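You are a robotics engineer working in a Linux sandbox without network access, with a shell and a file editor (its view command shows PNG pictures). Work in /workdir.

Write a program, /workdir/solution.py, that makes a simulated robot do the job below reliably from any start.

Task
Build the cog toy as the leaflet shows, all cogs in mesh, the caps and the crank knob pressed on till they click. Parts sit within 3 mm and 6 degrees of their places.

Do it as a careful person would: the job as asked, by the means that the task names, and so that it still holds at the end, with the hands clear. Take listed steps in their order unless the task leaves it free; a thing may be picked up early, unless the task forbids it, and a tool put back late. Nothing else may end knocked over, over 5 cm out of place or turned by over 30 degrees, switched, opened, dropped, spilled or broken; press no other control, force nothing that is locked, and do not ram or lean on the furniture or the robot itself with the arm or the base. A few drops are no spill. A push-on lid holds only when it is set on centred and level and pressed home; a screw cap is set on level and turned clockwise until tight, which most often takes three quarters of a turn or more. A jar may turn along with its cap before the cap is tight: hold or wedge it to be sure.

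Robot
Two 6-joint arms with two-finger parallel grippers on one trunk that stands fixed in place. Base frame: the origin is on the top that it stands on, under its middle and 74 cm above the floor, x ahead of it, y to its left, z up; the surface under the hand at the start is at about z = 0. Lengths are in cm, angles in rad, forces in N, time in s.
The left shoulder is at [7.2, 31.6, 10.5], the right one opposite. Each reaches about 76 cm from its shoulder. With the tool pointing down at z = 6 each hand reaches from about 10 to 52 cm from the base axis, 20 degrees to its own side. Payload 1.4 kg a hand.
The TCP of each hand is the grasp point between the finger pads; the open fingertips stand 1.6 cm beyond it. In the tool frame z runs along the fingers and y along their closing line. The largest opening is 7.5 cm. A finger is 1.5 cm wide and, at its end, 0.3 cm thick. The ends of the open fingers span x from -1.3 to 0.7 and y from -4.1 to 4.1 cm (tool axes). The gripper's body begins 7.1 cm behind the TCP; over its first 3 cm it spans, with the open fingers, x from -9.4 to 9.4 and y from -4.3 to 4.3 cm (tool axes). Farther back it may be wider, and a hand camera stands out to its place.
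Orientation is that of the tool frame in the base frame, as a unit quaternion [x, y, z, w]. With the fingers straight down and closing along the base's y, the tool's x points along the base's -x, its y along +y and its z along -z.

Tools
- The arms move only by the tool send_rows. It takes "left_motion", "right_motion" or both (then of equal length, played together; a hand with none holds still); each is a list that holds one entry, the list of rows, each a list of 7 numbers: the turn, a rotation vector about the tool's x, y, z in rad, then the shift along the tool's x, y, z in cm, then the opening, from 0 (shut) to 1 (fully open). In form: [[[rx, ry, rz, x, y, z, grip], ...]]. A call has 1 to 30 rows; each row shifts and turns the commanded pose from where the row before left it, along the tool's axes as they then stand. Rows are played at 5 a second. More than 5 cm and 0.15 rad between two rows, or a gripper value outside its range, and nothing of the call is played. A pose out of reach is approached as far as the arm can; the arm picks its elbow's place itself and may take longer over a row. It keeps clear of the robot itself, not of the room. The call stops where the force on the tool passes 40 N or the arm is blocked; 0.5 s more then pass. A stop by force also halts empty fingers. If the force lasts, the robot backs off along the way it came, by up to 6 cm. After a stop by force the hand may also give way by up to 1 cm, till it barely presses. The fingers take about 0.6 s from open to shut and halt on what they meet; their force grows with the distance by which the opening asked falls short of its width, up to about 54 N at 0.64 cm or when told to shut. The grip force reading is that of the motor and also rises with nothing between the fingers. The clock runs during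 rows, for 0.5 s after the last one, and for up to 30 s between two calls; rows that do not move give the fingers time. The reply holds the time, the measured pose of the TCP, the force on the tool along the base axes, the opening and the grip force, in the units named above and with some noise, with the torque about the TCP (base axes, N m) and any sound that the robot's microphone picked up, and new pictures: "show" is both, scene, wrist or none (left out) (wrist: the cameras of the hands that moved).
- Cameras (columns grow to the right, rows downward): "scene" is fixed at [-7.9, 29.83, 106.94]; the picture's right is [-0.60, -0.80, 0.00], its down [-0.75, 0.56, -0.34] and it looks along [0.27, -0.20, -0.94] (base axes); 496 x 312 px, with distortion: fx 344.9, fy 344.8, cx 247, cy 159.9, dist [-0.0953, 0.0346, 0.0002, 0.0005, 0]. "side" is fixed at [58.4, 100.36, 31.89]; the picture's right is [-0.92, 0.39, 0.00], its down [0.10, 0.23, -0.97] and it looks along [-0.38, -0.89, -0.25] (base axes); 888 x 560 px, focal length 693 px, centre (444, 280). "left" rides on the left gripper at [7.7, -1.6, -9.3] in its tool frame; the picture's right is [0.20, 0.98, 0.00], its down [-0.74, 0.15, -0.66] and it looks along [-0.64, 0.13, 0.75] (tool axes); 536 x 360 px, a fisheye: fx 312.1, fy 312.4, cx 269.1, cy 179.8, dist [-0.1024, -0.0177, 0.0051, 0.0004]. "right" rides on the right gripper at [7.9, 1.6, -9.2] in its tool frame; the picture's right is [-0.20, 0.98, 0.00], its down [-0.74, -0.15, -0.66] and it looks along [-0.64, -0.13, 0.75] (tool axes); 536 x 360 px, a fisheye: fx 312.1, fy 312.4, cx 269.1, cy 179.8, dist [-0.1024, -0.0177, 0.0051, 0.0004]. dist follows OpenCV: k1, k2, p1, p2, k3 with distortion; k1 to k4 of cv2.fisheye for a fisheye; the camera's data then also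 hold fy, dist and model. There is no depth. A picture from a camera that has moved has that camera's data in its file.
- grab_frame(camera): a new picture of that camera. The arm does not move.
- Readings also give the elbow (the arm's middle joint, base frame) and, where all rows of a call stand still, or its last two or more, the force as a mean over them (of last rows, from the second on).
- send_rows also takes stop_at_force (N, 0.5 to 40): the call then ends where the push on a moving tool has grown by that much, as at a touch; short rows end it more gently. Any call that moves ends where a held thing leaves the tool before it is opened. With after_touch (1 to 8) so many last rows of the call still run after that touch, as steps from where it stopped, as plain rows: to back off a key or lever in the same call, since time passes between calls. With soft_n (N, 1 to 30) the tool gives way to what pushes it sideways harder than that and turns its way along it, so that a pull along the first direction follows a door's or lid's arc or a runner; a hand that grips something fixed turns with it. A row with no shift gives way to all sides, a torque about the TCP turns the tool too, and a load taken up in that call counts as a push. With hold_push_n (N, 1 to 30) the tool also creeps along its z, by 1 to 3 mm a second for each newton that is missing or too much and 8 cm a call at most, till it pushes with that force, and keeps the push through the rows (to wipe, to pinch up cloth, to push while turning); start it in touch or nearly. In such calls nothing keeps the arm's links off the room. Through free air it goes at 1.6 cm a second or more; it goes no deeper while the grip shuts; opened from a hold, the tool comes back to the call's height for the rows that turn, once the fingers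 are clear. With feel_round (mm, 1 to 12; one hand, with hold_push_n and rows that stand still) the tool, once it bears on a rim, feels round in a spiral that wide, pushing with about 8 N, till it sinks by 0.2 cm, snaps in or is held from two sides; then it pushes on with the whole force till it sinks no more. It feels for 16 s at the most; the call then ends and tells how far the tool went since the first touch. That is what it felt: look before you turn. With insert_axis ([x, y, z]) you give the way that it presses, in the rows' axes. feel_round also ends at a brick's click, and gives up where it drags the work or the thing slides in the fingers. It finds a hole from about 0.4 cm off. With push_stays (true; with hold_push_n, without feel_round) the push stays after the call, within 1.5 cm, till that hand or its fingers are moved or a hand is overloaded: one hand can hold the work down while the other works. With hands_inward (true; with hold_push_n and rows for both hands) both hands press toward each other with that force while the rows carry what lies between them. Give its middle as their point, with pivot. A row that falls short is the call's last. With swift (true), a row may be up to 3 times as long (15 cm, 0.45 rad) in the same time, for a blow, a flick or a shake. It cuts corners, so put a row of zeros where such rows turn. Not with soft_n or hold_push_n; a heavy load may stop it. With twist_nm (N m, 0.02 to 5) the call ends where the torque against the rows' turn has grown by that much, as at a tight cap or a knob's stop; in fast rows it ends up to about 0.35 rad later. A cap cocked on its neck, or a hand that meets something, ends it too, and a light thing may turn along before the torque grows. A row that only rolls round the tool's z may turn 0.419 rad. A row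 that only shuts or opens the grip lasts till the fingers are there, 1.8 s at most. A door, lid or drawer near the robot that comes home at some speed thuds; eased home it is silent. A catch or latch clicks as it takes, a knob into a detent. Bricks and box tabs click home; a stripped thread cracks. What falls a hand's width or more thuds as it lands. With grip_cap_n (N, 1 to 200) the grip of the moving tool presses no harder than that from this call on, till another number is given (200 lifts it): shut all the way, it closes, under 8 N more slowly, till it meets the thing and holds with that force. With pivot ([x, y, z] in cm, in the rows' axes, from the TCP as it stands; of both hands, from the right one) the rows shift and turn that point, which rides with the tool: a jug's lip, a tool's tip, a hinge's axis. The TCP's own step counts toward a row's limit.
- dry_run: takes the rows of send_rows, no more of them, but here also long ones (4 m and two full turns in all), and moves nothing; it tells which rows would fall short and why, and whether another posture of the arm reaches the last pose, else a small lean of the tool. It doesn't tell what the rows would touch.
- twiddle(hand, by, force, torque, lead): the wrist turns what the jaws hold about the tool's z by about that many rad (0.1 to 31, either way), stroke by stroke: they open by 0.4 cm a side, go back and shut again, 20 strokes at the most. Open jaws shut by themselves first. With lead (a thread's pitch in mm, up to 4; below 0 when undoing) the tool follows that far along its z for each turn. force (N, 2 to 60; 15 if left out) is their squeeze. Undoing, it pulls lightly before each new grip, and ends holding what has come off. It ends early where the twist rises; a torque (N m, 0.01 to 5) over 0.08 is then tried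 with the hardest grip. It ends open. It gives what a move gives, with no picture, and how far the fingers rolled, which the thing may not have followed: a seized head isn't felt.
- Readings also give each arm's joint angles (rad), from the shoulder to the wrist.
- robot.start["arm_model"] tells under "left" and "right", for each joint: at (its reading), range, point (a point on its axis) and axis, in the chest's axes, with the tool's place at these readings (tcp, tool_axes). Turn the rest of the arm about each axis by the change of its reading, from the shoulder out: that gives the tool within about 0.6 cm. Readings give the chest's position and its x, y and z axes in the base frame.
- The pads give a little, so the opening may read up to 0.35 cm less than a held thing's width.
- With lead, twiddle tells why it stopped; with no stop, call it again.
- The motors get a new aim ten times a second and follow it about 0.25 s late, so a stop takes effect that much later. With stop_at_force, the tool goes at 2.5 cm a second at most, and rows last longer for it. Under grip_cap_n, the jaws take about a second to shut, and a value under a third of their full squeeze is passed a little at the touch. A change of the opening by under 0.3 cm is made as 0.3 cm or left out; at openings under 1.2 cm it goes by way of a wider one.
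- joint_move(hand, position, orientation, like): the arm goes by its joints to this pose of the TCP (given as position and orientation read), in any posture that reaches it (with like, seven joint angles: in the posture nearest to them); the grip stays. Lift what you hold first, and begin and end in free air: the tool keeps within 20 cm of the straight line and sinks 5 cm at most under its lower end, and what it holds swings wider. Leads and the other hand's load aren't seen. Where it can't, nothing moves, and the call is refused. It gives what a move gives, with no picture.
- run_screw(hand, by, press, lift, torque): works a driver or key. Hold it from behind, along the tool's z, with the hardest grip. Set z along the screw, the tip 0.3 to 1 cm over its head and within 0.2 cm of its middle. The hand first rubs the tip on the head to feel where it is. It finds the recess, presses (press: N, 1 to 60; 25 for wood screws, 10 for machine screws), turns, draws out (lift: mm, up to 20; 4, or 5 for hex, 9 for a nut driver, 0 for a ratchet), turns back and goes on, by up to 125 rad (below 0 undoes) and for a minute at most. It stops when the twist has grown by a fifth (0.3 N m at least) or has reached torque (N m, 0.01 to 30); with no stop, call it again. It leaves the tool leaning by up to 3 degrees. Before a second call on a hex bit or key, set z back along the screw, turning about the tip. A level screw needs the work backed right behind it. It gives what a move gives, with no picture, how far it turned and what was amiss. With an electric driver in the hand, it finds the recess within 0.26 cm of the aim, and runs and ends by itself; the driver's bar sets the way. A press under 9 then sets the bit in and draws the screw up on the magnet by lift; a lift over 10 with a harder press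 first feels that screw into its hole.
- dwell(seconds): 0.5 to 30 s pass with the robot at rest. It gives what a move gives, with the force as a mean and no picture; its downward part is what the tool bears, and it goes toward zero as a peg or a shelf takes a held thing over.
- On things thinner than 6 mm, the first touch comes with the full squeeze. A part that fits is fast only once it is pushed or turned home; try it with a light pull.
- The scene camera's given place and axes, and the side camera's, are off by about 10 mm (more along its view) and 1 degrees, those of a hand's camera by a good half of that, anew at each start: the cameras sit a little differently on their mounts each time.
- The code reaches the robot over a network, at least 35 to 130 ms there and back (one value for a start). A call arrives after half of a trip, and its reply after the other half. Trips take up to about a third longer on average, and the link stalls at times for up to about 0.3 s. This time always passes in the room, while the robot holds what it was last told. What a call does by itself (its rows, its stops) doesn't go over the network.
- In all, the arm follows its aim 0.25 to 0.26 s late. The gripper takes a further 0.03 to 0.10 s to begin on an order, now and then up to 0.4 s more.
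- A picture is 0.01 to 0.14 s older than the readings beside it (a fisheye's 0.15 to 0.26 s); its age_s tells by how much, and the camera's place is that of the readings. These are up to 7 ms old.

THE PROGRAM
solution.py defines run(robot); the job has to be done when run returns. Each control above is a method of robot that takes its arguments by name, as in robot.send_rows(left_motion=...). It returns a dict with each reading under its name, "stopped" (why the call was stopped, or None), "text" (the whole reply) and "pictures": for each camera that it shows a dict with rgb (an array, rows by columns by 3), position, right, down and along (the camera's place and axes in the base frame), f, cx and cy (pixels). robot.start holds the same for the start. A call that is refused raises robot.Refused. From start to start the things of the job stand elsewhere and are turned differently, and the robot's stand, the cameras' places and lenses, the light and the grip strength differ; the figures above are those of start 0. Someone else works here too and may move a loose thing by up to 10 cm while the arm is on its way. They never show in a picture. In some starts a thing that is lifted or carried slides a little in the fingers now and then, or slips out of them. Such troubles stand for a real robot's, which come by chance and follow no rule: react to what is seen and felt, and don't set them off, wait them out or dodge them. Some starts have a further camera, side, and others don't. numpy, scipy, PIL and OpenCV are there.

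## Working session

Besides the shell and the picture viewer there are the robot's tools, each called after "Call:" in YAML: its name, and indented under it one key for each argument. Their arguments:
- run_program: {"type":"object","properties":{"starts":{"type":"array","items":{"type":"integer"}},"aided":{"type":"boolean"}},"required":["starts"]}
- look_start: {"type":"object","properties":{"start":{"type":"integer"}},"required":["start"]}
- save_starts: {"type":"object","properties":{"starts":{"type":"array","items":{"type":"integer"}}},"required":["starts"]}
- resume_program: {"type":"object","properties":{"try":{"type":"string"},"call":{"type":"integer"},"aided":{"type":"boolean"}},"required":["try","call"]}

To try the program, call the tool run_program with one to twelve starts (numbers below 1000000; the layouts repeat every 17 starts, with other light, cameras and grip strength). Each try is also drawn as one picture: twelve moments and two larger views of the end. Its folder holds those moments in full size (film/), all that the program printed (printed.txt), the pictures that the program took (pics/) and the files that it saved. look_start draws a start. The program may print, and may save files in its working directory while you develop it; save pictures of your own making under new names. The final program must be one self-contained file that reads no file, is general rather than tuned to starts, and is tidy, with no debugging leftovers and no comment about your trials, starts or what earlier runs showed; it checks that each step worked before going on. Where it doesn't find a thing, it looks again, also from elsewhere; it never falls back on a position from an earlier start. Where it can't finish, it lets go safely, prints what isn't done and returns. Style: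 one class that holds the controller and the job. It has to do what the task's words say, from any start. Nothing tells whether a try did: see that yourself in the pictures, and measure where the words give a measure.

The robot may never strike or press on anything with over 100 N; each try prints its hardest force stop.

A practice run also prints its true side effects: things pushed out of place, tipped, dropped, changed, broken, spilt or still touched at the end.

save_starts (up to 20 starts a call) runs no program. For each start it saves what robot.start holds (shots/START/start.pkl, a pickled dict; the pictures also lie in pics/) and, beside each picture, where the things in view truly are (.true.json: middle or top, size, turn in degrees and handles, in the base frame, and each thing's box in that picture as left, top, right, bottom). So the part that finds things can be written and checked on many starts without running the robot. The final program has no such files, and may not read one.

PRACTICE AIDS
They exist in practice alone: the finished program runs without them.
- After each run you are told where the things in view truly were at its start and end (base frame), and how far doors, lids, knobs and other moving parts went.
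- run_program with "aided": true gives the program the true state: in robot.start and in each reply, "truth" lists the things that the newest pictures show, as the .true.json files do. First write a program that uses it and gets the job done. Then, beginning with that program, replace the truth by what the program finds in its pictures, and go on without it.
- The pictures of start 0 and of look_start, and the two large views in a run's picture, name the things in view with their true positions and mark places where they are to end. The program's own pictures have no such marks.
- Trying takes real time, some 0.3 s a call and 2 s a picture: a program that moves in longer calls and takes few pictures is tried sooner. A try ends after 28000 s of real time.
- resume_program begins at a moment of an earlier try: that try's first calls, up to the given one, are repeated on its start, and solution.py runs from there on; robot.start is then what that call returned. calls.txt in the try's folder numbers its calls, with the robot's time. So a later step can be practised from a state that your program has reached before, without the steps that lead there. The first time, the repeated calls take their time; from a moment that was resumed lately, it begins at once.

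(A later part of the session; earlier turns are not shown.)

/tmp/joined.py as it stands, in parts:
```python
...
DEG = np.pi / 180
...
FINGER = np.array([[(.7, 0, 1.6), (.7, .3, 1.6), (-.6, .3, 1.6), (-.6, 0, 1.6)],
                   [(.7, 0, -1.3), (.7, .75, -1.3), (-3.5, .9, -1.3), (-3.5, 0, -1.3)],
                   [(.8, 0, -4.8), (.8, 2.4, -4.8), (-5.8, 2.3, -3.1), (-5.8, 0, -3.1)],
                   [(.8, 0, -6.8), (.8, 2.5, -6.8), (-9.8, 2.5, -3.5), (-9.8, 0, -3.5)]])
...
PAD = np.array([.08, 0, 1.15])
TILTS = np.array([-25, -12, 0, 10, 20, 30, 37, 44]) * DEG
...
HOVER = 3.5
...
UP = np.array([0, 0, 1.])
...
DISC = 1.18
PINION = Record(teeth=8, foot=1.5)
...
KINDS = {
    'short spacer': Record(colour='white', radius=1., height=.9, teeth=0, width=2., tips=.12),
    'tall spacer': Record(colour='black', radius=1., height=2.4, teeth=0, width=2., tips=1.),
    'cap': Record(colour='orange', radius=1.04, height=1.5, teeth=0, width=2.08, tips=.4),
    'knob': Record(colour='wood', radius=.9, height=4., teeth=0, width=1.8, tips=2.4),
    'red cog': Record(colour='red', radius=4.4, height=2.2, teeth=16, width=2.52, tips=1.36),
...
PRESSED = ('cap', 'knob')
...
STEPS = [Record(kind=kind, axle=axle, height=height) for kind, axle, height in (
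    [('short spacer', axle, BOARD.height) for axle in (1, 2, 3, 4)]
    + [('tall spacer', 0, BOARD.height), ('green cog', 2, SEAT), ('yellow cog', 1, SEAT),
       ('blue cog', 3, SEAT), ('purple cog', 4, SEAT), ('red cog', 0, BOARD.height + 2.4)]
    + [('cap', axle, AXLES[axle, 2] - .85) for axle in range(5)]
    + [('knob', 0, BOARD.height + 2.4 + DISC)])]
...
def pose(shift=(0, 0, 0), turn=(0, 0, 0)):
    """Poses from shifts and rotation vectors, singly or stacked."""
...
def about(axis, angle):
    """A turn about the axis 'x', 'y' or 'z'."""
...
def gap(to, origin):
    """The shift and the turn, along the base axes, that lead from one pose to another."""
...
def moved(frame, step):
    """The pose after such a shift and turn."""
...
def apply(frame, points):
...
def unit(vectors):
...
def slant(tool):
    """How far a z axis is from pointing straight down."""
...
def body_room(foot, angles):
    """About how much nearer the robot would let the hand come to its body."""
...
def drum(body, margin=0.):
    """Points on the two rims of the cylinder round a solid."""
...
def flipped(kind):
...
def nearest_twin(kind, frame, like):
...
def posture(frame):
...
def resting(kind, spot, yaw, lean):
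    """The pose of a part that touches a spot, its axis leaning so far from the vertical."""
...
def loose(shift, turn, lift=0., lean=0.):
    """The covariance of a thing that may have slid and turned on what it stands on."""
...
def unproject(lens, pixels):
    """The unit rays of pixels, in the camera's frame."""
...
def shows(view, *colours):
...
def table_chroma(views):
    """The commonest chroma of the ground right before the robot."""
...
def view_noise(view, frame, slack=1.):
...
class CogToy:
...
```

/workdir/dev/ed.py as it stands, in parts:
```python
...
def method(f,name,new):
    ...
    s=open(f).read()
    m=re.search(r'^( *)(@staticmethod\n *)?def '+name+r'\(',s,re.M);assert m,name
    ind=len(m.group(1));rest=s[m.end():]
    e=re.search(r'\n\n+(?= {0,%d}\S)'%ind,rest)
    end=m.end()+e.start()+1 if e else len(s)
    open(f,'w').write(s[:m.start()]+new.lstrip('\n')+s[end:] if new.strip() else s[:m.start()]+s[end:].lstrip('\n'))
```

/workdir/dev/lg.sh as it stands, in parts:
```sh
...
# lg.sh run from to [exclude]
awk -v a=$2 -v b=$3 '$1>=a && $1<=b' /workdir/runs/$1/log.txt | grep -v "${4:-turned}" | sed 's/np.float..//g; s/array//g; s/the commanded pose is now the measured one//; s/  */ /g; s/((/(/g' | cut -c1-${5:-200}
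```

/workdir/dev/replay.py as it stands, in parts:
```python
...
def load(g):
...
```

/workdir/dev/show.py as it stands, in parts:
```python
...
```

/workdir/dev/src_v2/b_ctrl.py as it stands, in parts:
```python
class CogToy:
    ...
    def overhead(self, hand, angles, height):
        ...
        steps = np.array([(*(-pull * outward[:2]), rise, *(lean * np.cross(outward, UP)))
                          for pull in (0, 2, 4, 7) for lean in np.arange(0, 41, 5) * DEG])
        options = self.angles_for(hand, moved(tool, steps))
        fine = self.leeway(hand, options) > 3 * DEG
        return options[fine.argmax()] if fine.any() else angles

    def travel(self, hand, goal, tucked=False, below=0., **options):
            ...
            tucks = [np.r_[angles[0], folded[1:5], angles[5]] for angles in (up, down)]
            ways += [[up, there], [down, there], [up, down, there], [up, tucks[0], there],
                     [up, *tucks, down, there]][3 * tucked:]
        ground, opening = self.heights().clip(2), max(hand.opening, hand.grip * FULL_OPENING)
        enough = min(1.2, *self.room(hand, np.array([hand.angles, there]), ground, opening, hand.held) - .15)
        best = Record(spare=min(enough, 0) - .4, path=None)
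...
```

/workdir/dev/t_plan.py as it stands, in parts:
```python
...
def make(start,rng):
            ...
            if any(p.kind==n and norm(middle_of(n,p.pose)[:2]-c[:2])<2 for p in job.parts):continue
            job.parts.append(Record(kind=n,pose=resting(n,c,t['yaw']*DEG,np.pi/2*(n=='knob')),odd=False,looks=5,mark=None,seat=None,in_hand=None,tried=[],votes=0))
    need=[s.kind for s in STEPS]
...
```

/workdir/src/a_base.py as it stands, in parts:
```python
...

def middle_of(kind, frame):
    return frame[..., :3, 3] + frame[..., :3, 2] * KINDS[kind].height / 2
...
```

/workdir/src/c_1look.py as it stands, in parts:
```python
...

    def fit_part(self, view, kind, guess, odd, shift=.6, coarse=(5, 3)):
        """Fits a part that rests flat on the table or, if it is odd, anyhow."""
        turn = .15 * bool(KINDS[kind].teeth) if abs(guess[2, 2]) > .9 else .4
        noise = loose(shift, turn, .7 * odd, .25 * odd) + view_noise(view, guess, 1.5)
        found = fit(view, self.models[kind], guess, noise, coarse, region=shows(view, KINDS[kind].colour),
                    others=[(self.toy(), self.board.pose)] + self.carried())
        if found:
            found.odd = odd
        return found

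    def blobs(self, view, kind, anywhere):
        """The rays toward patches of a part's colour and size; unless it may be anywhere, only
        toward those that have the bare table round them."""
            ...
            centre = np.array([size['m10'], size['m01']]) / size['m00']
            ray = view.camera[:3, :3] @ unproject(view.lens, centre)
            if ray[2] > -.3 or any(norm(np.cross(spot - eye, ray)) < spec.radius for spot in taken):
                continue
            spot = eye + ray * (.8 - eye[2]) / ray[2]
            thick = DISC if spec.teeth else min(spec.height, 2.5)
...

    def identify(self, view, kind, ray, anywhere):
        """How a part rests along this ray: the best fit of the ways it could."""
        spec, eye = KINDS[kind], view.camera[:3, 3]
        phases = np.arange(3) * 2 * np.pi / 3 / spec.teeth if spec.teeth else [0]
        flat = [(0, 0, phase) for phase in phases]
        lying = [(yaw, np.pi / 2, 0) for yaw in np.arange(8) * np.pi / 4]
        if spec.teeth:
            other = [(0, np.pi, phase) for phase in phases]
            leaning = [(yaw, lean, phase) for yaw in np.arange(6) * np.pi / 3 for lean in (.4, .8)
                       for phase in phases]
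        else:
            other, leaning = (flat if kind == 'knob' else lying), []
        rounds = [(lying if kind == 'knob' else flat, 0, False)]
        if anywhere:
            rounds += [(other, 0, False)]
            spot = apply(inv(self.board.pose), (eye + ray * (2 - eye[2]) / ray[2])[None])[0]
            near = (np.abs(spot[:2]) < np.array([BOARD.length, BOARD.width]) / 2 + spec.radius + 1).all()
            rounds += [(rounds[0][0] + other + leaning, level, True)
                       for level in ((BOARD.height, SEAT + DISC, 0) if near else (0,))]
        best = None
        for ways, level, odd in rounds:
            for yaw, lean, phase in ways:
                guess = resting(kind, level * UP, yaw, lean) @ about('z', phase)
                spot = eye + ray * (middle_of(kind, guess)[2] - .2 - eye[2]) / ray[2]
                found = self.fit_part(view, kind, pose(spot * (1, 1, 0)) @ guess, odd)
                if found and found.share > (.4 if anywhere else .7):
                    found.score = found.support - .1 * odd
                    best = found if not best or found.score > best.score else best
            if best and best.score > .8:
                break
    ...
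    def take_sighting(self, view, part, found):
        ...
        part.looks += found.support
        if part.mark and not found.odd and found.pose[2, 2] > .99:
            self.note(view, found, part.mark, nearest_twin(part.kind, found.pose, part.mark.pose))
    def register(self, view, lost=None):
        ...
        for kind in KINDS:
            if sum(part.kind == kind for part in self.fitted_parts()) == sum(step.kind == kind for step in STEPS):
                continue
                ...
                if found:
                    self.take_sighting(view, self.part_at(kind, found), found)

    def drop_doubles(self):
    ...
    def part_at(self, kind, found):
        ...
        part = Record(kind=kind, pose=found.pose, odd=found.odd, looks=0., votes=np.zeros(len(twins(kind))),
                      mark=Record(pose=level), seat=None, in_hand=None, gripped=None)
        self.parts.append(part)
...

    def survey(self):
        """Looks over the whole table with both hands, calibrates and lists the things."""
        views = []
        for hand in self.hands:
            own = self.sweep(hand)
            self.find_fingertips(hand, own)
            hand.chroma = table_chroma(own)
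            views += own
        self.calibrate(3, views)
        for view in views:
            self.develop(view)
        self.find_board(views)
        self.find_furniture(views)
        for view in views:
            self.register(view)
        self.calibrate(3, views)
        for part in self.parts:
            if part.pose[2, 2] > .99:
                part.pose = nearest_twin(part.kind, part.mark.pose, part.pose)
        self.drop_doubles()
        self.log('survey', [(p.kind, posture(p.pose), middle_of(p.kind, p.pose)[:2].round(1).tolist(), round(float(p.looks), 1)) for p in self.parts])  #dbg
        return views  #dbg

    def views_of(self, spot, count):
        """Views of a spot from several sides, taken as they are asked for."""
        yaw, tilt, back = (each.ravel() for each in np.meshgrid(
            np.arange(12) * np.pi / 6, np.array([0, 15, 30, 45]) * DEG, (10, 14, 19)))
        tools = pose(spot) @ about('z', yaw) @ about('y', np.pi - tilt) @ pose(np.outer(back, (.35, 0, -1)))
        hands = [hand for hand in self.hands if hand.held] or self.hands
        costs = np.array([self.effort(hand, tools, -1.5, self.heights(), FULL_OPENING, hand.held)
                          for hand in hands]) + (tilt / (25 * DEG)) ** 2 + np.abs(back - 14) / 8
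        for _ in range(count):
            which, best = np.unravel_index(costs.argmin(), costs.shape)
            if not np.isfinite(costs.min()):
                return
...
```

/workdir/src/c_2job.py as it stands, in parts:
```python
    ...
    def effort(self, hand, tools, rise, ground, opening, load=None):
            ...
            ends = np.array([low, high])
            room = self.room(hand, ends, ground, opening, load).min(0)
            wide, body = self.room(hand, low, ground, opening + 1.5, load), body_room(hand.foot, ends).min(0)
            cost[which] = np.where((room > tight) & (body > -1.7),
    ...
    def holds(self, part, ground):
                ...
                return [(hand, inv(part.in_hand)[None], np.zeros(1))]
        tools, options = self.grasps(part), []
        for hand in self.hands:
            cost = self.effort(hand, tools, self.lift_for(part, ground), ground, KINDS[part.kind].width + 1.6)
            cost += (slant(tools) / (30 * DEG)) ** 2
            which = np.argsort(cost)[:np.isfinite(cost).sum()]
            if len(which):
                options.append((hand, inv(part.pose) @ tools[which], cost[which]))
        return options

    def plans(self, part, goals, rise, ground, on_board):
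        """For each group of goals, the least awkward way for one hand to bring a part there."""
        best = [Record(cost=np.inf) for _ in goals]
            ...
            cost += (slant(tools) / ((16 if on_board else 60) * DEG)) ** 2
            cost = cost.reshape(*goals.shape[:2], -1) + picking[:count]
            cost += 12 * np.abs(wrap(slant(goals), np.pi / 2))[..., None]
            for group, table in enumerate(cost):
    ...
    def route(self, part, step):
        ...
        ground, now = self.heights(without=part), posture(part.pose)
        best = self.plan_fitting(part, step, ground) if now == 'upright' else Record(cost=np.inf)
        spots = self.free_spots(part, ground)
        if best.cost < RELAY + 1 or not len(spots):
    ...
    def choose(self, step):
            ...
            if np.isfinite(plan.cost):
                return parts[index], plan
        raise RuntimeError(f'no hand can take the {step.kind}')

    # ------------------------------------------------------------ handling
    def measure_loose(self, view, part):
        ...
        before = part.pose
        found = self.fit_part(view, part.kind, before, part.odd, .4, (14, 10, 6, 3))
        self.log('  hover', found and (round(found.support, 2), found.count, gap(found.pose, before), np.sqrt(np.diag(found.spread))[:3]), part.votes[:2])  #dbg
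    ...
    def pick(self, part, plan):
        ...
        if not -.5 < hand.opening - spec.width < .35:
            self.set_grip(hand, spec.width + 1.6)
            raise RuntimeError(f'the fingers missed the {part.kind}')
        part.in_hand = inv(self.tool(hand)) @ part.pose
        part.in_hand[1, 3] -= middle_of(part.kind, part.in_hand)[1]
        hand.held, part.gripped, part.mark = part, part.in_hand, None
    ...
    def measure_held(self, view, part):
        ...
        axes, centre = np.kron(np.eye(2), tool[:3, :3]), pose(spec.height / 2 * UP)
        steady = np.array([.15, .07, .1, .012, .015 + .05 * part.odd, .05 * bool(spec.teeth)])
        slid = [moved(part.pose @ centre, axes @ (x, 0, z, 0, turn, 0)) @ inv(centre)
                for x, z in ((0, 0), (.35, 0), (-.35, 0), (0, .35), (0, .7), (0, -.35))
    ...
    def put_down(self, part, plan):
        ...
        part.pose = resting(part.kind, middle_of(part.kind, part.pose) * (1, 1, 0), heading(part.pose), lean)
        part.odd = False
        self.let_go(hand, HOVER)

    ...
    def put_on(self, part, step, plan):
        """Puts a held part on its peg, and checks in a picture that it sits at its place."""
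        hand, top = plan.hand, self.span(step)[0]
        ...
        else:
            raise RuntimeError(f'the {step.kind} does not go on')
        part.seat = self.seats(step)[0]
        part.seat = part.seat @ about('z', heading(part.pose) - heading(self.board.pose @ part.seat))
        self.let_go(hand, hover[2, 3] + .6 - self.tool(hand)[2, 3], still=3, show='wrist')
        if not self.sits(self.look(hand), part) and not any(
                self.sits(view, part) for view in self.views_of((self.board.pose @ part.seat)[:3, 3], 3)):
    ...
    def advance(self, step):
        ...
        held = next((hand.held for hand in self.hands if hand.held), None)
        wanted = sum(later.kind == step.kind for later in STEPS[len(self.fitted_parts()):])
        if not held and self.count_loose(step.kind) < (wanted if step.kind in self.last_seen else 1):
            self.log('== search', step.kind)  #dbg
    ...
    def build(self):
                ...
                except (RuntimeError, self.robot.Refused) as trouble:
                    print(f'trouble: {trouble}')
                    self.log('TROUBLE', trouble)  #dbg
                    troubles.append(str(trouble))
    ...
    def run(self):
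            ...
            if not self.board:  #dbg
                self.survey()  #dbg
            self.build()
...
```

```bash
cd /workdir/dev; cat > /tmp/e2.py <<'EOF'
from ed import *
# ---- grasps with a sideways lean
method(J,'grasps','''
    @staticmethod
    def grasps(part):
        """Tool poses that would hold a part where it rests; the first row does not lean aside."""
        spec, frame, count, shifts = KINDS[part.kind], part.pose, 24, [0]
        tips, floor, sides = spec.tips, DISC * bool(spec.teeth), (0, -10, 10)
        if posture(frame) == 'lying':
            axis = frame[:3, 2]
            across = unit(np.cross(UP, axis))
            frame = pose(middle_of(part.kind, frame))
            frame[:3, :3] = np.c_[axis, across, np.cross(axis, across)]
            count, tips, floor, sides = 2, .15 - spec.radius, -spec.radius, (0, -15, 15, -30, 30)
            shifts = np.unique(np.array([-1, 0, 1]) * max(0, spec.height / 2 - .85))
        elif posture(frame) == 'inverted':
            frame, tips = frame @ flipped(part.kind), .15
        elif part.kind == 'yellow cog':
            count = PINION.teeth
        side, yaw, tilt, shift = (each.reshape(len(sides), -1) for each in np.meshgrid(
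            np.multiply(sides, DEG), np.arange(count) * 2 * np.pi / count, TILTS, shifts, indexing='ij'))
        turn = about('z', yaw) @ about('x', side) @ about('y', np.pi - tilt)
        height = (np.maximum(tips, floor + .05 + (spec.width / 2 + .3) * np.abs(np.sin(side)))
                  - apply(turn, FINGER[0] * (1, 0, 1) - PAD)[..., 2].min(-1))
        return frame @ pose(np.dstack([shift, 0 * shift, height])) @ turn @ pose(-PAD)
''')
sub(J,"""            room = self.room(hand, ends, ground, opening, load).min(0)
""","""            room = self.room(hand, ends, ground, opening, load).min(0) + .8 * np.abs(tools[which, 2, 1])
""")
sub(J,"""        tools, options = self.grasps(part), []
        for hand in self.hands:
            cost = self.effort(hand, tools, self.lift_for(part, ground), ground, KINDS[part.kind].width + 1.6)
            cost += (slant(tools) / (30 * DEG)) ** 2
            which = np.argsort(cost)[:np.isfinite(cost).sum()]
            if len(which):
                options.append((hand, inv(part.pose) @ tools[which], cost[which]))
""","""        tools, options = self.grasps(part), []
        for hand in self.hands:
            cost = self.effort(hand, tools.reshape(-1, 4, 4), self.lift_for(part, ground), ground,
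                               KINDS[part.kind].width + 1.6).reshape(len(tools), -1)
            cost += (slant(tools) / (30 * DEG)) ** 2
            cost[1:] += 1.5
            side, cost = cost.argmin(0), cost.min(0)
            which = np.argsort(cost)[:np.isfinite(cost).sum()]
            if len(which):
                options.append((hand, inv(part.pose) @ tools[side[which], which], cost[which]))
""")
sub(J,"""            cost = cost.reshape(*goals.shape[:2], -1) + picking[:count]
""","""            askew = np.abs(holds[:, 2, 1]) > .1
            cost = cost.reshape(*goals.shape[:2], -1) + (picking + 20 * on_board * askew)[:count]
""")
sub(J,"""        steady = np.array([.15, .07, .1, .012, .015 + .05 * part.odd, .05 * bool(spec.teeth)])
""","""        steady = np.array([.15, .07, .1, .012 + abs(part.gripped[1, 2]), .015 + .05 * part.odd,
                           .05 * bool(spec.teeth)])
""")
# ---- ways
sub(B,"""                          for pull in (0, 2, 4, 7) for lean in np.arange(0, 41, 5) * DEG])
        options = self.angles_for(hand, moved(tool, steps))
        fine = self.leeway(hand, options) > 3 * DEG
        return options[fine.argmax()] if fine.any() else angles
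""","""                          for pull in (0, 2, -2, 4, -4, 7, -7) for lean in np.arange(0, 41, 5) * DEG])
        options = self.angles_for(hand, moved(tool, steps))
        fine = self.leeway(hand, options) > 3 * DEG
        if not fine.any():
            return angles
        return options[fine][body_room(hand.foot, options[fine]).clip(None, 2.5).argmax()]
""")
sub(B,"""            ways += [[up, there], [down, there], [up, down, there], [up, tucks[0], there],
                     [up, *tucks, down, there]][3 * tucked:]
""","""            ways += [[up, there], [down, there], [up, down, there],
                     [up, np.r_[down[0], up[1:]], down, there], [up, np.r_[up[0], down[1:]], down, there],
                     [up, tucks[0], there], [up, *tucks, down, there]][5 * tucked:]
""")
# ---- identification
method(L,'fit_part','''
    def fit_part(self, view, kind, guess, odd, shift=.6, coarse=(5, 3)):
        """Fits a part that rests flat or, if it is odd, anyhow above the table."""
        turn = .15 * bool(KINDS[kind].teeth) if abs(guess[2, 2]) > .9 else .4
        noise = loose(shift, turn, .7 * odd, .25 * odd) + view_noise(view, guess, 1.5)
        found = fit(view, self.models[kind], guess, noise, coarse, region=shows(view, KINDS[kind].colour),
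                    others=[(self.toy(), self.board.pose)] + self.carried())
        if not found or odd and apply(found.pose, drum(self.models[kind][0]))[:, 2].min() < -.4:
            return None
        found.odd = odd
        return found
''')
method(L,'identify','''
    def identify(self, view, kind, ray, anywhere):
        """How a part rests along this ray: the best fit of the ways it could, the likelier first."""
        spec, eye = KINDS[kind], view.camera[:3, 3]
        flat, lying = [(0, 0)], [(yaw, np.pi / 2) for yaw in np.arange(8) * np.pi / 4]
        usual, other = (lying, flat) if kind == 'knob' else (flat, [] if spec.teeth else lying)
        rounds = [(usual, 0, False, 0)]
        if anywhere:
            spots = eye + np.outer((np.arange(.5, 8, .5) - eye[2]) / ray[2], ray)
            tops = height_at(self.heights(), spots)
            levels = np.unique(tops[(tops > 1) & (spots[:, 2] > tops) & (spots[:, 2] < tops + 2)])
            leaning = [(yaw, lean) for yaw in np.arange(6) * np.pi / 3 for lean in (.4, .8)]
            rounds += [(other, 0, False, .02)] + [(usual + other, level, False, .05) for level in levels]
            rounds += [(usual + other + leaning * bool(spec.teeth), level, True, .15)
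                       for level in (0, *levels)]
        best = Record(score=0, support=0)
        for ways, level, odd, doubt in rounds:
            if best.score > .85 - doubt:
                break
            for yaw, lean in ways:
                for phase in np.arange(3) * 2 * np.pi / 3 / spec.teeth if spec.teeth else [0]:
                    guess = resting(kind, level * UP, yaw, lean) @ about('z', phase)
                    spot = eye + ray * (middle_of(kind, guess)[2] - .2 - eye[2]) / ray[2]
                    found = self.fit_part(view, kind, pose(spot * (1, 1, 0)) @ guess, odd)
                    if found and found.share > (.4 if anywhere else .7):
                        found.score = found.support - doubt
                        best = max(best, found, key=lambda each: each.score)
        return best if best.support > .68 else None
''')
sub(L,"""                    self.take_sighting(view, self.part_at(kind, found), found)
""","""                    part = self.part_at(kind, found)
                    part.mark = None if kind == lost else part.mark
                    self.take_sighting(view, part, found)
""")
sub(L,"if part.mark and not found.odd and found.pose[2, 2] > .99:","if part.mark and found.pose[2, 2] > .99:")
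sub(L,"mark=Record(pose=level), seat=None, in_hand=None, gripped=None)","mark=Record(pose=level), seat=None, in_hand=None, gripped=None, balked=False)")
# ---- survey again if things moved meanwhile
method(L,'survey','''
    def survey(self):
        """Looks over the whole table with both hands, calibrates and lists the things."""
        views, self.parts, self.sightings, self.board = [], [], [], None
        for hand in self.hands:
            own = self.sweep(hand)
            self.find_fingertips(hand, own)
            hand.chroma = table_chroma(own)
            views += own
        self.calibrate(3, views)
        for view in views:
            self.develop(view)
        self.find_board(views)
        self.find_furniture(views)
        for view in views:
            self.register(view)
        self.calibrate(3, views)
        for part in self.parts:
            if part.pose[2, 2] > .99:
                part.pose = nearest_twin(part.kind, part.mark.pose, part.pose)
        self.drop_doubles()
        self.log('survey', [(p.kind, posture(p.pose), middle_of(p.kind, p.pose)[:2].round(1).tolist(), round(float(p.looks), 1)) for p in self.parts])  #dbg
        return views  #dbg

    def get_bearings(self):
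        """Surveys the table, and once more if the views disagree, as when a thing moved meanwhile."""
        try:
            self.survey()
            if sum(max(0, self.count_loose(kind) - needed(kind)) for kind in KINDS) < 2:
                return
        except RuntimeError as trouble:
            print(f'Looking again, because {trouble}.')
        self.survey()
''')
sub(J,"                self.survey()  #dbg","                self.get_bearings()  #dbg")
sub(L,"            if sum(part.kind == kind for part in self.fitted_parts()) == sum(step.kind == kind for step in STEPS):","            if not needed(kind, len(self.fitted_parts())):")
sub(J,"        wanted = sum(later.kind == step.kind for later in STEPS[len(self.fitted_parts()):])\n","        wanted = needed(step.kind, len(self.fitted_parts()))\n")
sub(A,'''def middle_of(kind, frame):''','''def needed(kind, done=0):
    """How many parts of a kind the steps after so many call for."""
    return sum(step.kind == kind for step in STEPS[done:])


def middle_of(kind, frame):''')
# ---- recovery
sub(J,"""        best = self.plan_fitting(part, step, ground) if now == 'upright' else Record(cost=np.inf)
""","""        ready = now == 'upright' and not part.balked
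        best = self.plan_fitting(part, step, ground) if ready else Record(cost=np.inf)
""")
sub(J,"""                return parts[index], plan
        raise""","""                return parts[index], plan
        self.forget(parts[index])
        raise""")
sub(J,"""            self.set_grip(hand, spec.width + 1.6)
            raise RuntimeError(f'the fingers missed the {part.kind}')
""","""            self.set_grip(hand, spec.width + 1.6)
            self.forget(part)
            raise RuntimeError(f'the fingers missed the {part.kind}')
""")
sub(J,"""        part.odd = False
        self.let_go(hand, HOVER)""","""        part.odd = part.balked = False
        self.let_go(hand, HOVER)""")
sub(J,"""        else:
            raise RuntimeError(f'the {step.kind} does not go on')
""","""        else:
            part.balked = True
            raise RuntimeError(f'the {step.kind} does not go on')
""")
sub(J,"""        self.let_go(hand, hover[2, 3] + .6 - self.tool(hand)[2, 3], still=3, show='wrist')
        if not""","""        rise = hover[2, 3] + .6 - self.tool(hand)[2, 3]
        if step.kind in PRESSED:
            self.let_go(hand, rise)
            return
        self.let_go(hand, rise, still=3, show='wrist')
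        if not""")
sub(J,'''"""Puts a held part on its peg, and checks in a picture that it sits at its place."""''','''"""Puts a held part on its peg; a click or a picture tells that it sits at its place."""''')
sub(J,"""                    print(f'trouble: {trouble}')
""","")
EOF
PYTHONPATH=. python /tmp/e2.py; cat > ../src/m_main.py <<'EOF'


def run(robot):
    CogToy(Recorder(robot)).run()
    LOG.flush()
    print('; '.join(line.strip().replace('TROUBLE ', '')[:60] for line in open('log.txt') if 'TROUBLE' in line)[:500])
EOF
cd ../src; ./build.sh m_main.py; cd ../dev; sed -i 's/seat=None,in_hand=None,tried=\[\],votes=0/seat=None,in_hand=None,gripped=None,balked=False,votes=0/' t_plan.py; (python t_plan.py 2 11 6 14 9 > /tmp/p1.txt 2>&1 &  python t_plan.py 7 10 5 15 16 > /tmp/p2.txt 2>&1; wait); cat /tmp/p1.txt /tmp/p2.txt
```

```text
The cog toy is built.
2 invented ['knob'] leaflet False picks 18 robot s 397 cpu 8
The cog toy is built.
11 invented ['knob'] leaflet False picks 20 robot s 441 cpu 9
The cog toy is built.
6 invented ['knob'] leaflet False picks 22 robot s 442 cpu 12
The cog toy is built.
14 invented [] leaflet False picks 18 robot s 363 cpu 8
The cog toy is built.
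9 invented ['knob'] leaflet False picks 17 robot s 375 cpu 7
The cog toy is built.
7 invented ['knob'] leaflet False picks 18 robot s 393 cpu 8
The cog toy is built.
10 invented ['knob'] leaflet False picks 18 robot s 397 cpu 7
The cog toy is built.
5 invented ['knob'] leaflet False picks 22 robot s 467 cpu 13
The cog toy is built.
15 invented [] leaflet False picks 20 robot s 428 cpu 12
The cog toy is built.
16 invented ['knob'] leaflet False picks 17 robot s 355 cpu 7
```

```bash
cd /workdir/dev; cat > t_p3.py <<'EOF'
import t_plan
from t_plan import *
for run in sys.argv[1:]:
    t_plan.LOG=open(f'/tmp/plan_{run}.txt','w')
    call=min(int(f.split('_')[-1][:-4]) for f in glob.glob(folder(run)+'/state_*.pkl'))
    job=Fake(Record(start=decode(next(entries(run))[2]),calls=0,checkpoint=lambda j:0,Refused=Refused))
    vars(job).update(pickle.load(open(f'{folder(run)}/state_{call}.pkl','rb')));job.furniture=job.map_furniture()
    for p in job.parts:p.balked=False
    t=time.time();job.run();print(run,'picks',job.moves,'robot s',round(job.rows/5),'cpu',round(time.time()-t),flush=True)
EOF
(python t_p3.py 014_start2 014_start11 > /tmp/p1.txt 2>&1 &  python t_p3.py 014_start6 014_start7 > /tmp/p2.txt 2>&1; wait); cat /tmp/p1.txt /tmp/p2.txt; for r in 2 11 6 7; do echo == $r; grep -h 'TROUBLE\|==' /tmp/plan_014_start$r.txt | sed 's/np.float..//g; s/array//g; s/  */ /g' | grep -v 'board tilts' | cut -c1-170; done
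cat > t_id.py <<'EOF'
from hs import *
for s in samples('register',sys.argv[1]):
    job,view,a=opened(s)
    if not a or not a[0]: continue
    for p in job.parts:p.balked=False
    kind=a[0]
    for ray in job.blobs(view,kind,True):
        t=time.time();f=job.identify(view,kind,ray,True)
        tr=[t for t in s['truth'] or [] if kind in t['name']]
        print(s['run'],s['call'],kind,f and (posture(f.pose),f.odd,round(float(f.support),2),middle_of(kind,f.pose),min([(round(float(norm(np.array(t['centre'])[:2]-middle_of(kind,f.pose)[:2])),1),t['centre']) for t in tr],default=None)),round(time.time()-t,1))
EOF
python t_id.py '*' | sed 's/np.float..//g; s/array//g; s/  */ /g'
```

```text
Traceback (most recent call last):
  File "/workdir/dev/t_p3.py", line 9, in <module>
    t=time.time();job.run();print(run,'picks',job.moves,'robot s',round(job.rows/5),'cpu',round(time.time()-t),flush=True)
                  ~~~~~~~^^
  File "/tmp/joined.py", line 1818, in run
    self.build()
    ~~~~~~~~~~^^
  File "/tmp/joined.py", line 1790, in build
    self.advance(STEPS[done])
    ~~~~~~~~~~~~^^^^^^^^^^^^^
  File "/tmp/joined.py", line 1774, in advance
    self.pick(part, plan)
    ~~~~~~~~~^^^^^^^^^^^^
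  File "/tmp/joined.py", line 1577, in pick
    self.travel(hand, raised(part.pose @ plan.hold, lift), below=lift, still=3, show='wrist')
    ~~~~~~~~~~~^^^^^^^^^^^^^^^^^^^^^^^^^^^^^^^^^^^^^^^^^^^^^^^^^^^^^^^^^^^^^^^^^^^^^^^^^^^^^^
  File "/tmp/joined.py", line 896, in travel
    stopped = self.play_rows(hand, forward(hand.foot, best.path), **options)
  File "/workdir/dev/t_plan.py", line 16, in play_rows
    q=inverse(hand.foot,readings);assert np.isfinite(q).all() and s.leeway(hand,q).min()>-.01,('limit',q)
                                         ^^^^^^^^^^^^^^^^^^^^^^^^^^^^^^^^^^^^^^^^^^^^^^^^^^^^
AssertionError: ('limit', array([[0.99, 0.42, 1.3 , 1.36, 0.04, 0.11],
       [1.05, 0.5 , 1.2 , 1.35, 0.06, 0.24],
       [1.11, 0.58, 1.1 , 1.35, 0.07, 0.37],
       [1.17, 0.65, 0.99, 1.34, 0.08, 0.49],
       [1.22, 0.73, 0.89, 1.33, 0.09, 0.62],
       [1.28, 0.81, 0.79, 1.32, 0.1 , 0.75],
       [1.34, 0.89, 0.69, 1.32, 0.11, 0.87],
       [1.4 , 0.97, 0.59, 1.31, 0.12, 1.  ],
       [1.46,  nan,  nan,  nan, 0.13, 1.13]]))
Traceback (most recent call last):
  File "/workdir/dev/t_p3.py", line 9, in <module>
    t=time.time();job.run();print(run,'picks',job.moves,'robot s',round(job.rows/5),'cpu',round(time.time()-t),flush=True)
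                  ~~~~~~~^^
  File "/tmp/joined.py", line 1818, in run
    self.build()
    ~~~~~~~~~~^^
  File "/tmp/joined.py", line 1790, in build
    self.advance(STEPS[done])
    ~~~~~~~~~~~~^^^^^^^^^^^^^
  File "/tmp/joined.py", line 1766, in advance
    self.search(step)
    ~~~~~~~~~~~^^^^^^
  File "/tmp/joined.py", line 1743, in search
    if sum(found(self.develop(view)) for view in self.sweep(hand)):
                                                 ~~~~~~~~~~^^^^^^
  File "/tmp/joined.py", line 1311, in sweep
    views.append(self.snapshot(hand))
                 ~~~~~~~~~~~~~^^^^^^
  File "/tmp/joined.py", line 973, in snapshot
    picture = self.reply['pictures'][hand.name]
              ~~~~~~~~~~^^^^^^^^^^^^
KeyError: 'pictures'
== 2
27 == short spacer 3 free (([10.34, 23.6 , 0. ]), 'upright', (5.0)) right [ 15. -48. 0.] tilts 14 14
== 11
== 6
92 == blue cog 3 free (([15.46, 23.23, 0. ]), 'upright', (2.7)) left [16.5 4.5 0. ] tilts 12 12
98 == blue cog 3 held (([15.46, 23.23, 3.5 ]), 'upright', (2.3)) left [16.5 4.5 0. ] tilts 12 12
132 == red cog 0 free (([ 64.99, -45.3 , 0. ]), 'upright', (4.1)) right [ 28.5 -45. 0. ] tilts 37 37
137 == red cog 0 held (([ 64.99, -45.3 , 3.5 ]), 'upright', (2.5)) right [ 28.5 -45. 0. ] tilts 37 37
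204 == cap 4 free (([ 67.05, -25.99, 0. ]), 'upright', (4.2)) right [ 34.5 -48. 0. ] tilts 37 37
209 == cap 4 held (([ 67.05, -25.99, 3.5 ]), 'upright', (2.7)) right [ 34.5 -48. 0. ] tilts 37 37
226 TROUBLE no hand can take the knob
229 == search knob
== 7
012_start4 249 cap ('lying', True, 0.75, ([26.5 , 90.8 , 1.45]), (69.1, [45.1, 24.2, 0.8])) 0.2
012_start4 249 cap ('upright', True, 0.7, ([31.42, 85.19, 0.82]), (62.5, [45.1, 24.2, 0.8])) 0.1
012_start4 249 cap None 0.1
014_start11 100 short spacer None 0.1
014_start11 102 short spacer ('upright', False, 0.86, ([24.08, 31.41, 0.5 ]), (0.6, [24.7, 31.4, 0.5])) 0.0
014_start11 102 short spacer None 0.1
014_start11 168 green cog ('upright', False, 0.9, ([ 16.93, -44.65, 1.13]), (1.3, [18.2, -44.4, 1.1])) 0.0
014_start13 80 short spacer ('upright', False, 0.7, ([ 50.58, -27.07, 0.68]), (1.1, [50.5, -28.2, 0.5])) 0.1
014_start13 82 short spacer ('upright', False, 0.87, ([ 50.72, -27.01, 0.53]), (1.2, [50.5, -28.2, 0.5])) 0.0
014_start13 82 short spacer ('upright', True, 0.83, ([ 37. , -26.53, 1.21]), (1.0, [37.4, -27.4, 0.5])) 0.1
014_start13 103 short spacer ('upright', False, 0.8, ([ 37.39, -26.51, 0.55]), (0.9, [37.4, -27.4, 0.5])) 0.0
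014_start13 218 red cog None 0.3
014_start2 46 short spacer ('upright', False, 0.69, ([37.22, 36.84, 0.59]), (1.7, [38.9, 36.5, 0.5])) 0.1
014_start5 124 short spacer ('upright', False, 0.9, ([ 28.57, -10.46, 2.49]), (0.5, [28.5, -11.0, 2.5])) 0.1
014_start5 174 tall spacer ('lying', False, 0.88, ([12.79, -6.29, 1. ]), (0.2, [12.7, -6.5, 1.1])) 0.1
014_start5 454 knob ('lying', False, 0.94, ([ 38.13, -38.95, 0.86]), None) 0.1
014_start5 456 knob ('lying', False, 1.0, ([ 30.39, -38.16, 0.89]), None) 0.1
014_start7 103 short spacer None 0.1
014_start7 105 short spacer ('upright', False, 0.84, ([49.62, 23.5 , 0.48]), (1.8, [51.0, 22.3, 0.5])) 0.0
014_start7 179 yellow cog ('upright', False, 0.76, ([ 2.22, 13.99, 1.39]), (1.3, [3.4, 14.5, 1.4])) 0.0
014_start8 70 short spacer ('upright', False, 0.74, ([46.51, 12.91, 0.45]), (3.7, [46.0, 9.2, 0.5])) 0.1
014_start8 70 short spacer ('upright', False, 0.78, ([38.8 , 23.67, 0.57]), (2.9, [39.2, 20.8, 0.5])) 0.0
014_start8 144 short spacer ('upright', False, 0.81, ([13.33, -2.48, 0.64]), (1.1, [14.4, -2.2, 0.5])) 0.0
014_start8 226 yellow cog ('upright', False, 0.79, ([22.7 , 15.83, 1.41]), (1.3, [22.2, 14.6, 1.4])) 0.0
014_start8 401 cap ('upright', False, 0.95, ([16.1 , 6.97, 0.75]), (1.4, [17.5, 7.1, 0.8])) 0.0
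014_start8 469 knob ('upright', False, 0.88, ([34.66, 33.24, 1.96]), None) 0.1grep: /tmp/plan_014_start11.txt: No such file or directory
grep: /tmp/plan_014_start7.txt: No such file or directory
```

```bash
cd /workdir/dev; cat > /tmp/t.py <<'EOF'
from hs import *
for s in samples('register','014_start13'):
    if s['call']!=218: continue
    job,view,a=opened(s);kind=a[0];eye=view.camera[:3,3];ims=[]
    print([t for t in s['truth'] if 'red' in t['name']],eye)
    for ray in job.blobs(view,kind,True):
        for phase in np.arange(3)*2*np.pi/48:
            guess=about('z',phase);spot=eye+ray*(.9-eye[2])/ray[2]
            for coarse in((5,3),(14,10,6,3)):
                f=job.fit_part(view,kind,pose(spot*(1,1,0))@guess,False,.6,coarse);print(spot,f.pose[:3,3],f.support,f.outline,f.share,f.count)
                ims.append(draw(view,f,(0,360,0,536),1))
    mont(ims[:4],2,sc=1.3)
job=pickle.load(open(folder('014_start6')+'/state_'+str(min(int(f.split('_')[-1][:-4]) for f in glob.glob(folder('014_start6')+'/state_*.pkl')))+'.pkl','rb'))
p=[p for p in job['parts'] if p.kind=='knob'][0];print(p.pose,[h.foot for h in job['hands']],job['stand'],job['leaflet'])
EOF
PYTHONPATH=. python /tmp/t.py
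```

```text
Traceback (most recent call last):
  File "/tmp/t.py", line 1, in <module>
    from hs import *
  File "/workdir/dev/hs.py", line 3, in <module>
    from replay import *
  File "/workdir/dev/replay.py", line 1, in <module>
    import pickle,cv2,glob,sys,json
ModuleNotFoundError: No module named 'cv2'
```

View /workdir/v/a.png

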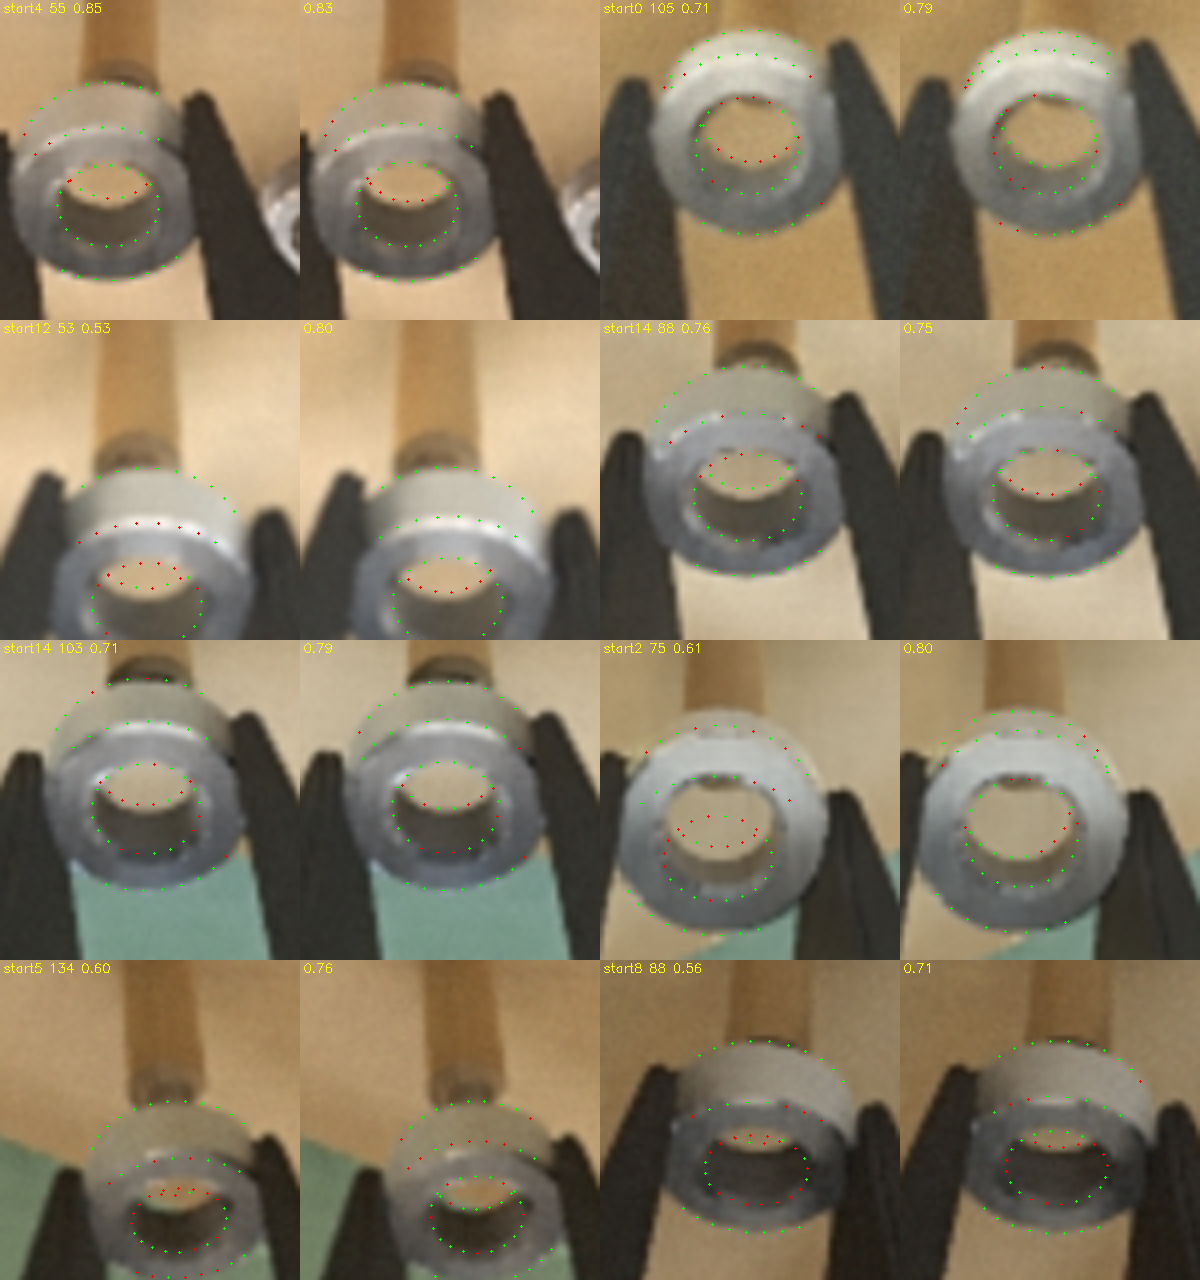

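```bash
cd /workdir/dev; cp /tmp/t.py t_tmp.py; python t_tmp.py
```

```text
[{'name': 'red cog', 'centre': [26.3, -34.2, 1.1], 'size': [8.8, 8.8, 2.2], 'yaw': -122.0, 'tilt': 0, 'foot_top_z': [0.0, 2.2]}] [ 18.53 -29.06  15.36]
[ 26.02 -33.32   0.9 ] [ 26.06 -33.41   0.  ] 0.35556993 0.35051253035261826 0.9637096774193549 239
[ 26.02 -33.32   0.9 ] [ 26.02 -33.12   0.03] 0.29597864 0.3178203349210778 0.9637096774193549 239
[ 26.02 -33.32   0.9 ] [ 25.92 -33.21  -0.04] 0.31121042 0.3064570040316195 0.9715447154471545 239
[ 26.02 -33.32   0.9 ] [ 26.28 -32.82  -0.  ] 0.34126025 0.33335260244516224 0.9392712550607287 232
[ 26.02 -33.32   0.9 ] [ 26.39 -33.49   0.09] 0.34095985 0.3635732572372646 0.951417004048583 235
[ 26.02 -33.32   0.9 ] [ 26.49 -33.67   0.  ] 0.76995116 0.8232757250467936 0.9433198380566802 233
[[ -0.     0.97   0.26  69.72]
 [  0.     0.26  -0.97 -34.48]
 [ -1.    -0.    -0.     0.74]
 [  0.     0.     0.     1.  ]] [array([ 6., 30.,  0.]), array([  6., -30.,   0.])] [-0.    0.    0.1  -0.   -0.01  0.  ] [[ 0.67 -0.74  0.   57.5 ]
 [ 0.74  0.67  0.   -5.  ]
 [ 0.    0.    1.    0.  ]
 [ 0.    0.    0.    1.  ]]
```

View /workdir/v/a.png

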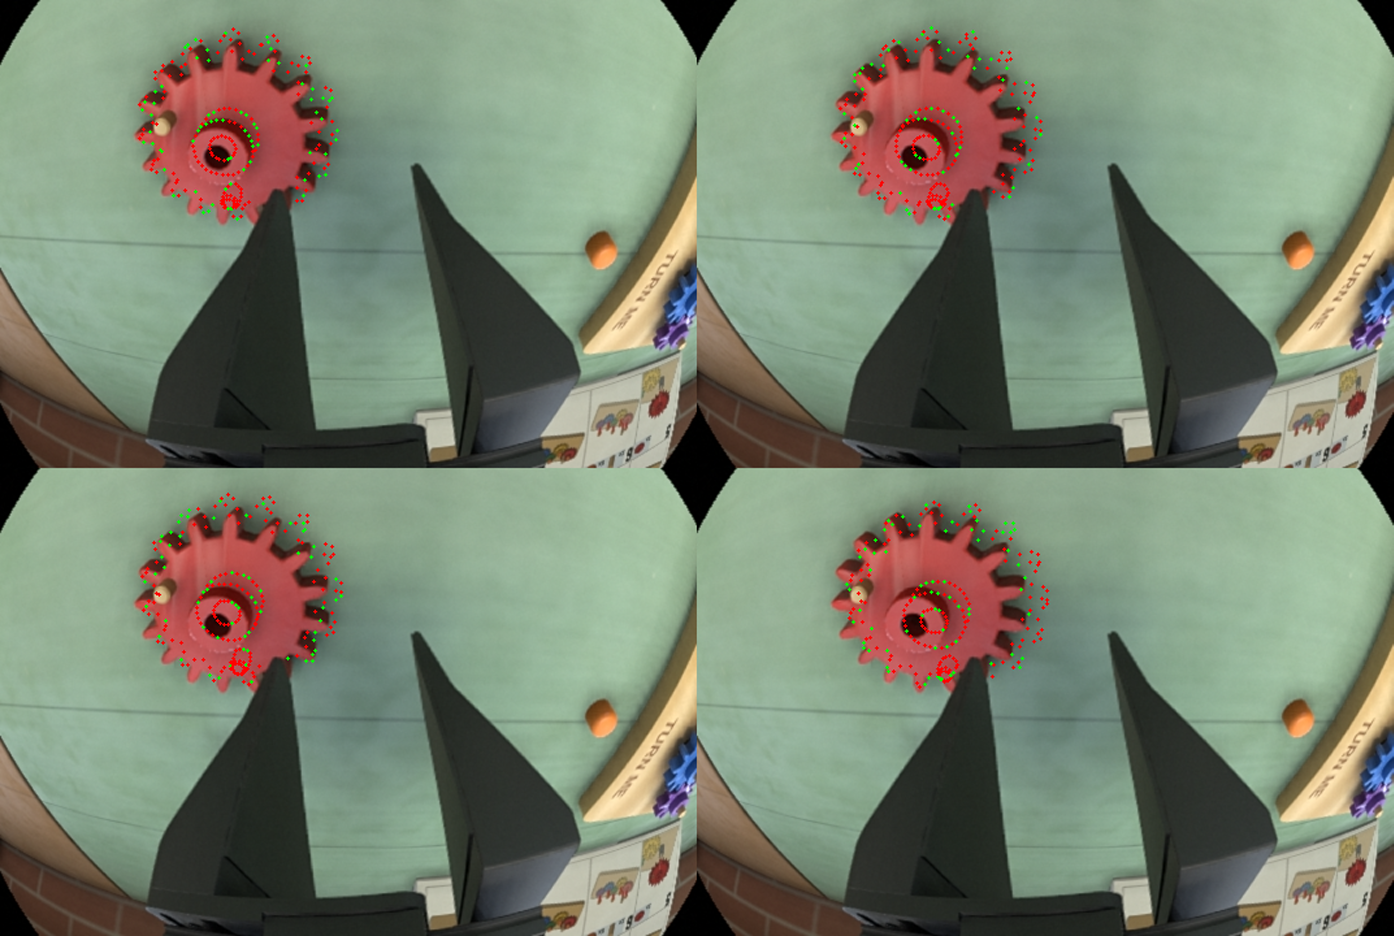

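```bash
cd /workdir/dev; cat > t_id2.py <<'EOF'
from hs import *
import collections
n=collections.Counter();sup=collections.defaultdict(list);t0=time.time()
for s in samples('register',sys.argv[1]):
    if s['call']>46: continue
    job,view,a=opened(s)
    T=truth(int(s['run'].split('start')[1]))
    for kind in KINDS:
        for ray in job.blobs(view,kind,False):
            f=job.identify(view,kind,ray,False);n[kind,'blobs']+=1
            if f:
                d=min([norm(np.array(t['centre'])[:2]-middle_of(kind,f.pose)[:2]) for t in T if kind in t['name']],default=0)
                n[kind,'ok' if d<4 else 'far']+=1;sup[kind].append(f.support)
for k in KINDS: print(k,n[k,'blobs'],n[k,'ok'],n[k,'far'],np.mean(sup[k]).round(3))
print(time.time()-t0)
EOF
python t_id2.py '014*'
cat > /tmp/e3.py <<'EOF'
import sys;sys.path.insert(0,'/workdir/dev')
from ed import *
sub(L,"def fit_part(self, view, kind, guess, odd, shift=.6, coarse=(5, 3)):","def fit_part(self, view, kind, guess, odd, shift=.6):")
sub(L,"""        found = fit(view, self.models[kind], guess, noise, coarse, region""","""        scale = view.lens['f'] / norm(gap(guess, view.camera)[:3])
        coarse = [width for width in (14, 10, 7) if width < .8 * scale] + [5, 3]
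        found = fit(view, self.models[kind], guess, noise, coarse, region""")
sub(J,"part.odd, .4, (14, 10, 6, 3))","part.odd, .4)")
sub(L,"""            ray = view.camera[:3, :3] @ unproject(view.lens, centre)
            if ray[2] > -.3 or any(norm(np.cross(spot - eye, ray)) < spec.radius for spot in taken):
                continue
""","""            rays = unproject(view.lens, hull[:, 0]) @ view.camera[:3, :3].T
            if rays[:, 2].max() > -.25:
                continue
            ray = unit(np.r_[cv2.minEnclosingCircle(np.float32(-100 * rays[:, :2] / rays[:, 2:]))[0], -100])
            if any(norm(np.cross(spot - eye, ray)) < spec.radius for spot in taken):
                continue
""")
sub(L,"""                    spot = eye + ray * (middle_of(kind, guess)[2] - .2 - eye[2]) / ray[2]
""","""                    middle = apply(guess, drum(self.models[kind][0])).mean(0)
                    spot = eye + ray * (middle[2] - eye[2]) / ray[2] - middle
""")
EOF
python /tmp/e3.py; python t_id2.py '014*'; python t_id.py '014*' | sed 's/np.float..//g; s/array//g; s/  */ /g'
```

```text
short spacer 272 250 8 0.872
tall spacer 55 55 0 0.877
cap 320 312 8 0.995
knob 61 61 0 0.932
red cog 32 31 0 0.859
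yellow cog 49 46 0 0.809
green cog 46 46 0 0.927
blue cog 48 47 0 0.933
purple cog 46 44 1 0.942
21.062278747558594
short spacer 276 252 7 0.875
tall spacer 55 55 0 0.879
cap 320 312 8 0.995
knob 63 63 0 0.936
red cog 33 32 0 0.859
yellow cog 49 49 0 0.82
green cog 46 46 0 0.929
blue cog 49 48 0 0.935
purple cog 48 47 1 0.929
22.48958444595337
014_start11 100 short spacer None 0.2
014_start11 102 short spacer ('upright', False, 0.86, ([24.08, 31.41, 0.5 ]), (0.6, [24.7, 31.4, 0.5])) 0.0
014_start11 102 short spacer None 0.1
014_start11 168 green cog ('upright', False, 0.9, ([ 16.93, -44.65, 1.12]), (1.3, [18.2, -44.4, 1.1])) 0.0
014_start13 80 short spacer ('upright', False, 0.71, ([ 50.57, -27.07, 0.69]), (1.1, [50.5, -28.2, 0.5])) 0.1
014_start13 82 short spacer ('upright', False, 0.87, ([ 50.7 , -27. , 0.55]), (1.2, [50.5, -28.2, 0.5])) 0.0
014_start13 82 short spacer None 0.2
014_start13 103 short spacer ('upright', False, 0.8, ([ 37.39, -26.51, 0.55]), (0.9, [37.4, -27.4, 0.5])) 0.1
014_start13 218 red cog ('upright', False, 0.77, ([ 26.49, -33.68, 1.1 ]), (0.6, [26.3, -34.2, 1.1])) 0.0
014_start2 46 short spacer ('upright', False, 0.7, ([37.22, 36.84, 0.6 ]), (1.7, [38.9, 36.5, 0.5])) 0.1
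014_start5 124 short spacer ('upright', False, 0.9, ([ 28.57, -10.46, 2.49]), (0.5, [28.5, -11.0, 2.5])) 0.1
014_start5 174 tall spacer ('lying', False, 0.88, ([12.79, -6.29, 1. ]), (0.2, [12.7, -6.5, 1.1])) 0.1
014_start5 454 knob ('lying', False, 0.94, ([ 38.14, -38.96, 0.86]), None) 0.1
014_start5 456 knob ('lying', False, 1.0, ([ 30.39, -38.16, 0.89]), None) 0.1
014_start7 103 short spacer None 0.1
014_start7 105 short spacer ('upright', False, 0.84, ([49.62, 23.5 , 0.49]), (1.8, [51.0, 22.3, 0.5])) 0.0
014_start7 179 yellow cog ('upright', False, 0.77, ([ 2.22, 13.98, 1.39]), (1.3, [3.4, 14.5, 1.4])) 0.0
014_start8 70 short spacer ('upright', False, 0.75, ([46.49, 12.93, 0.47]), (3.8, [46.0, 9.2, 0.5])) 0.1
014_start8 70 short spacer ('upright', False, 0.78, ([38.8 , 23.67, 0.57]), (2.9, [39.2, 20.8, 0.5])) 0.1
014_start8 144 short spacer ('upright', False, 0.81, ([13.33, -2.48, 0.64]), (1.1, [14.4, -2.2, 0.5])) 0.1
014_start8 226 yellow cog ('upright', False, 0.79, ([22.7 , 15.83, 1.4 ]), (1.3, [22.2, 14.6, 1.4])) 0.0
014_start8 401 cap ('upright', False, 0.95, ([16.1 , 6.97, 0.75]), (1.4, [17.5, 7.1, 0.8])) 0.0
014_start8 469 knob ('upright', False, 0.88, ([34.66, 33.24, 1.96]), None) 0.1
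```

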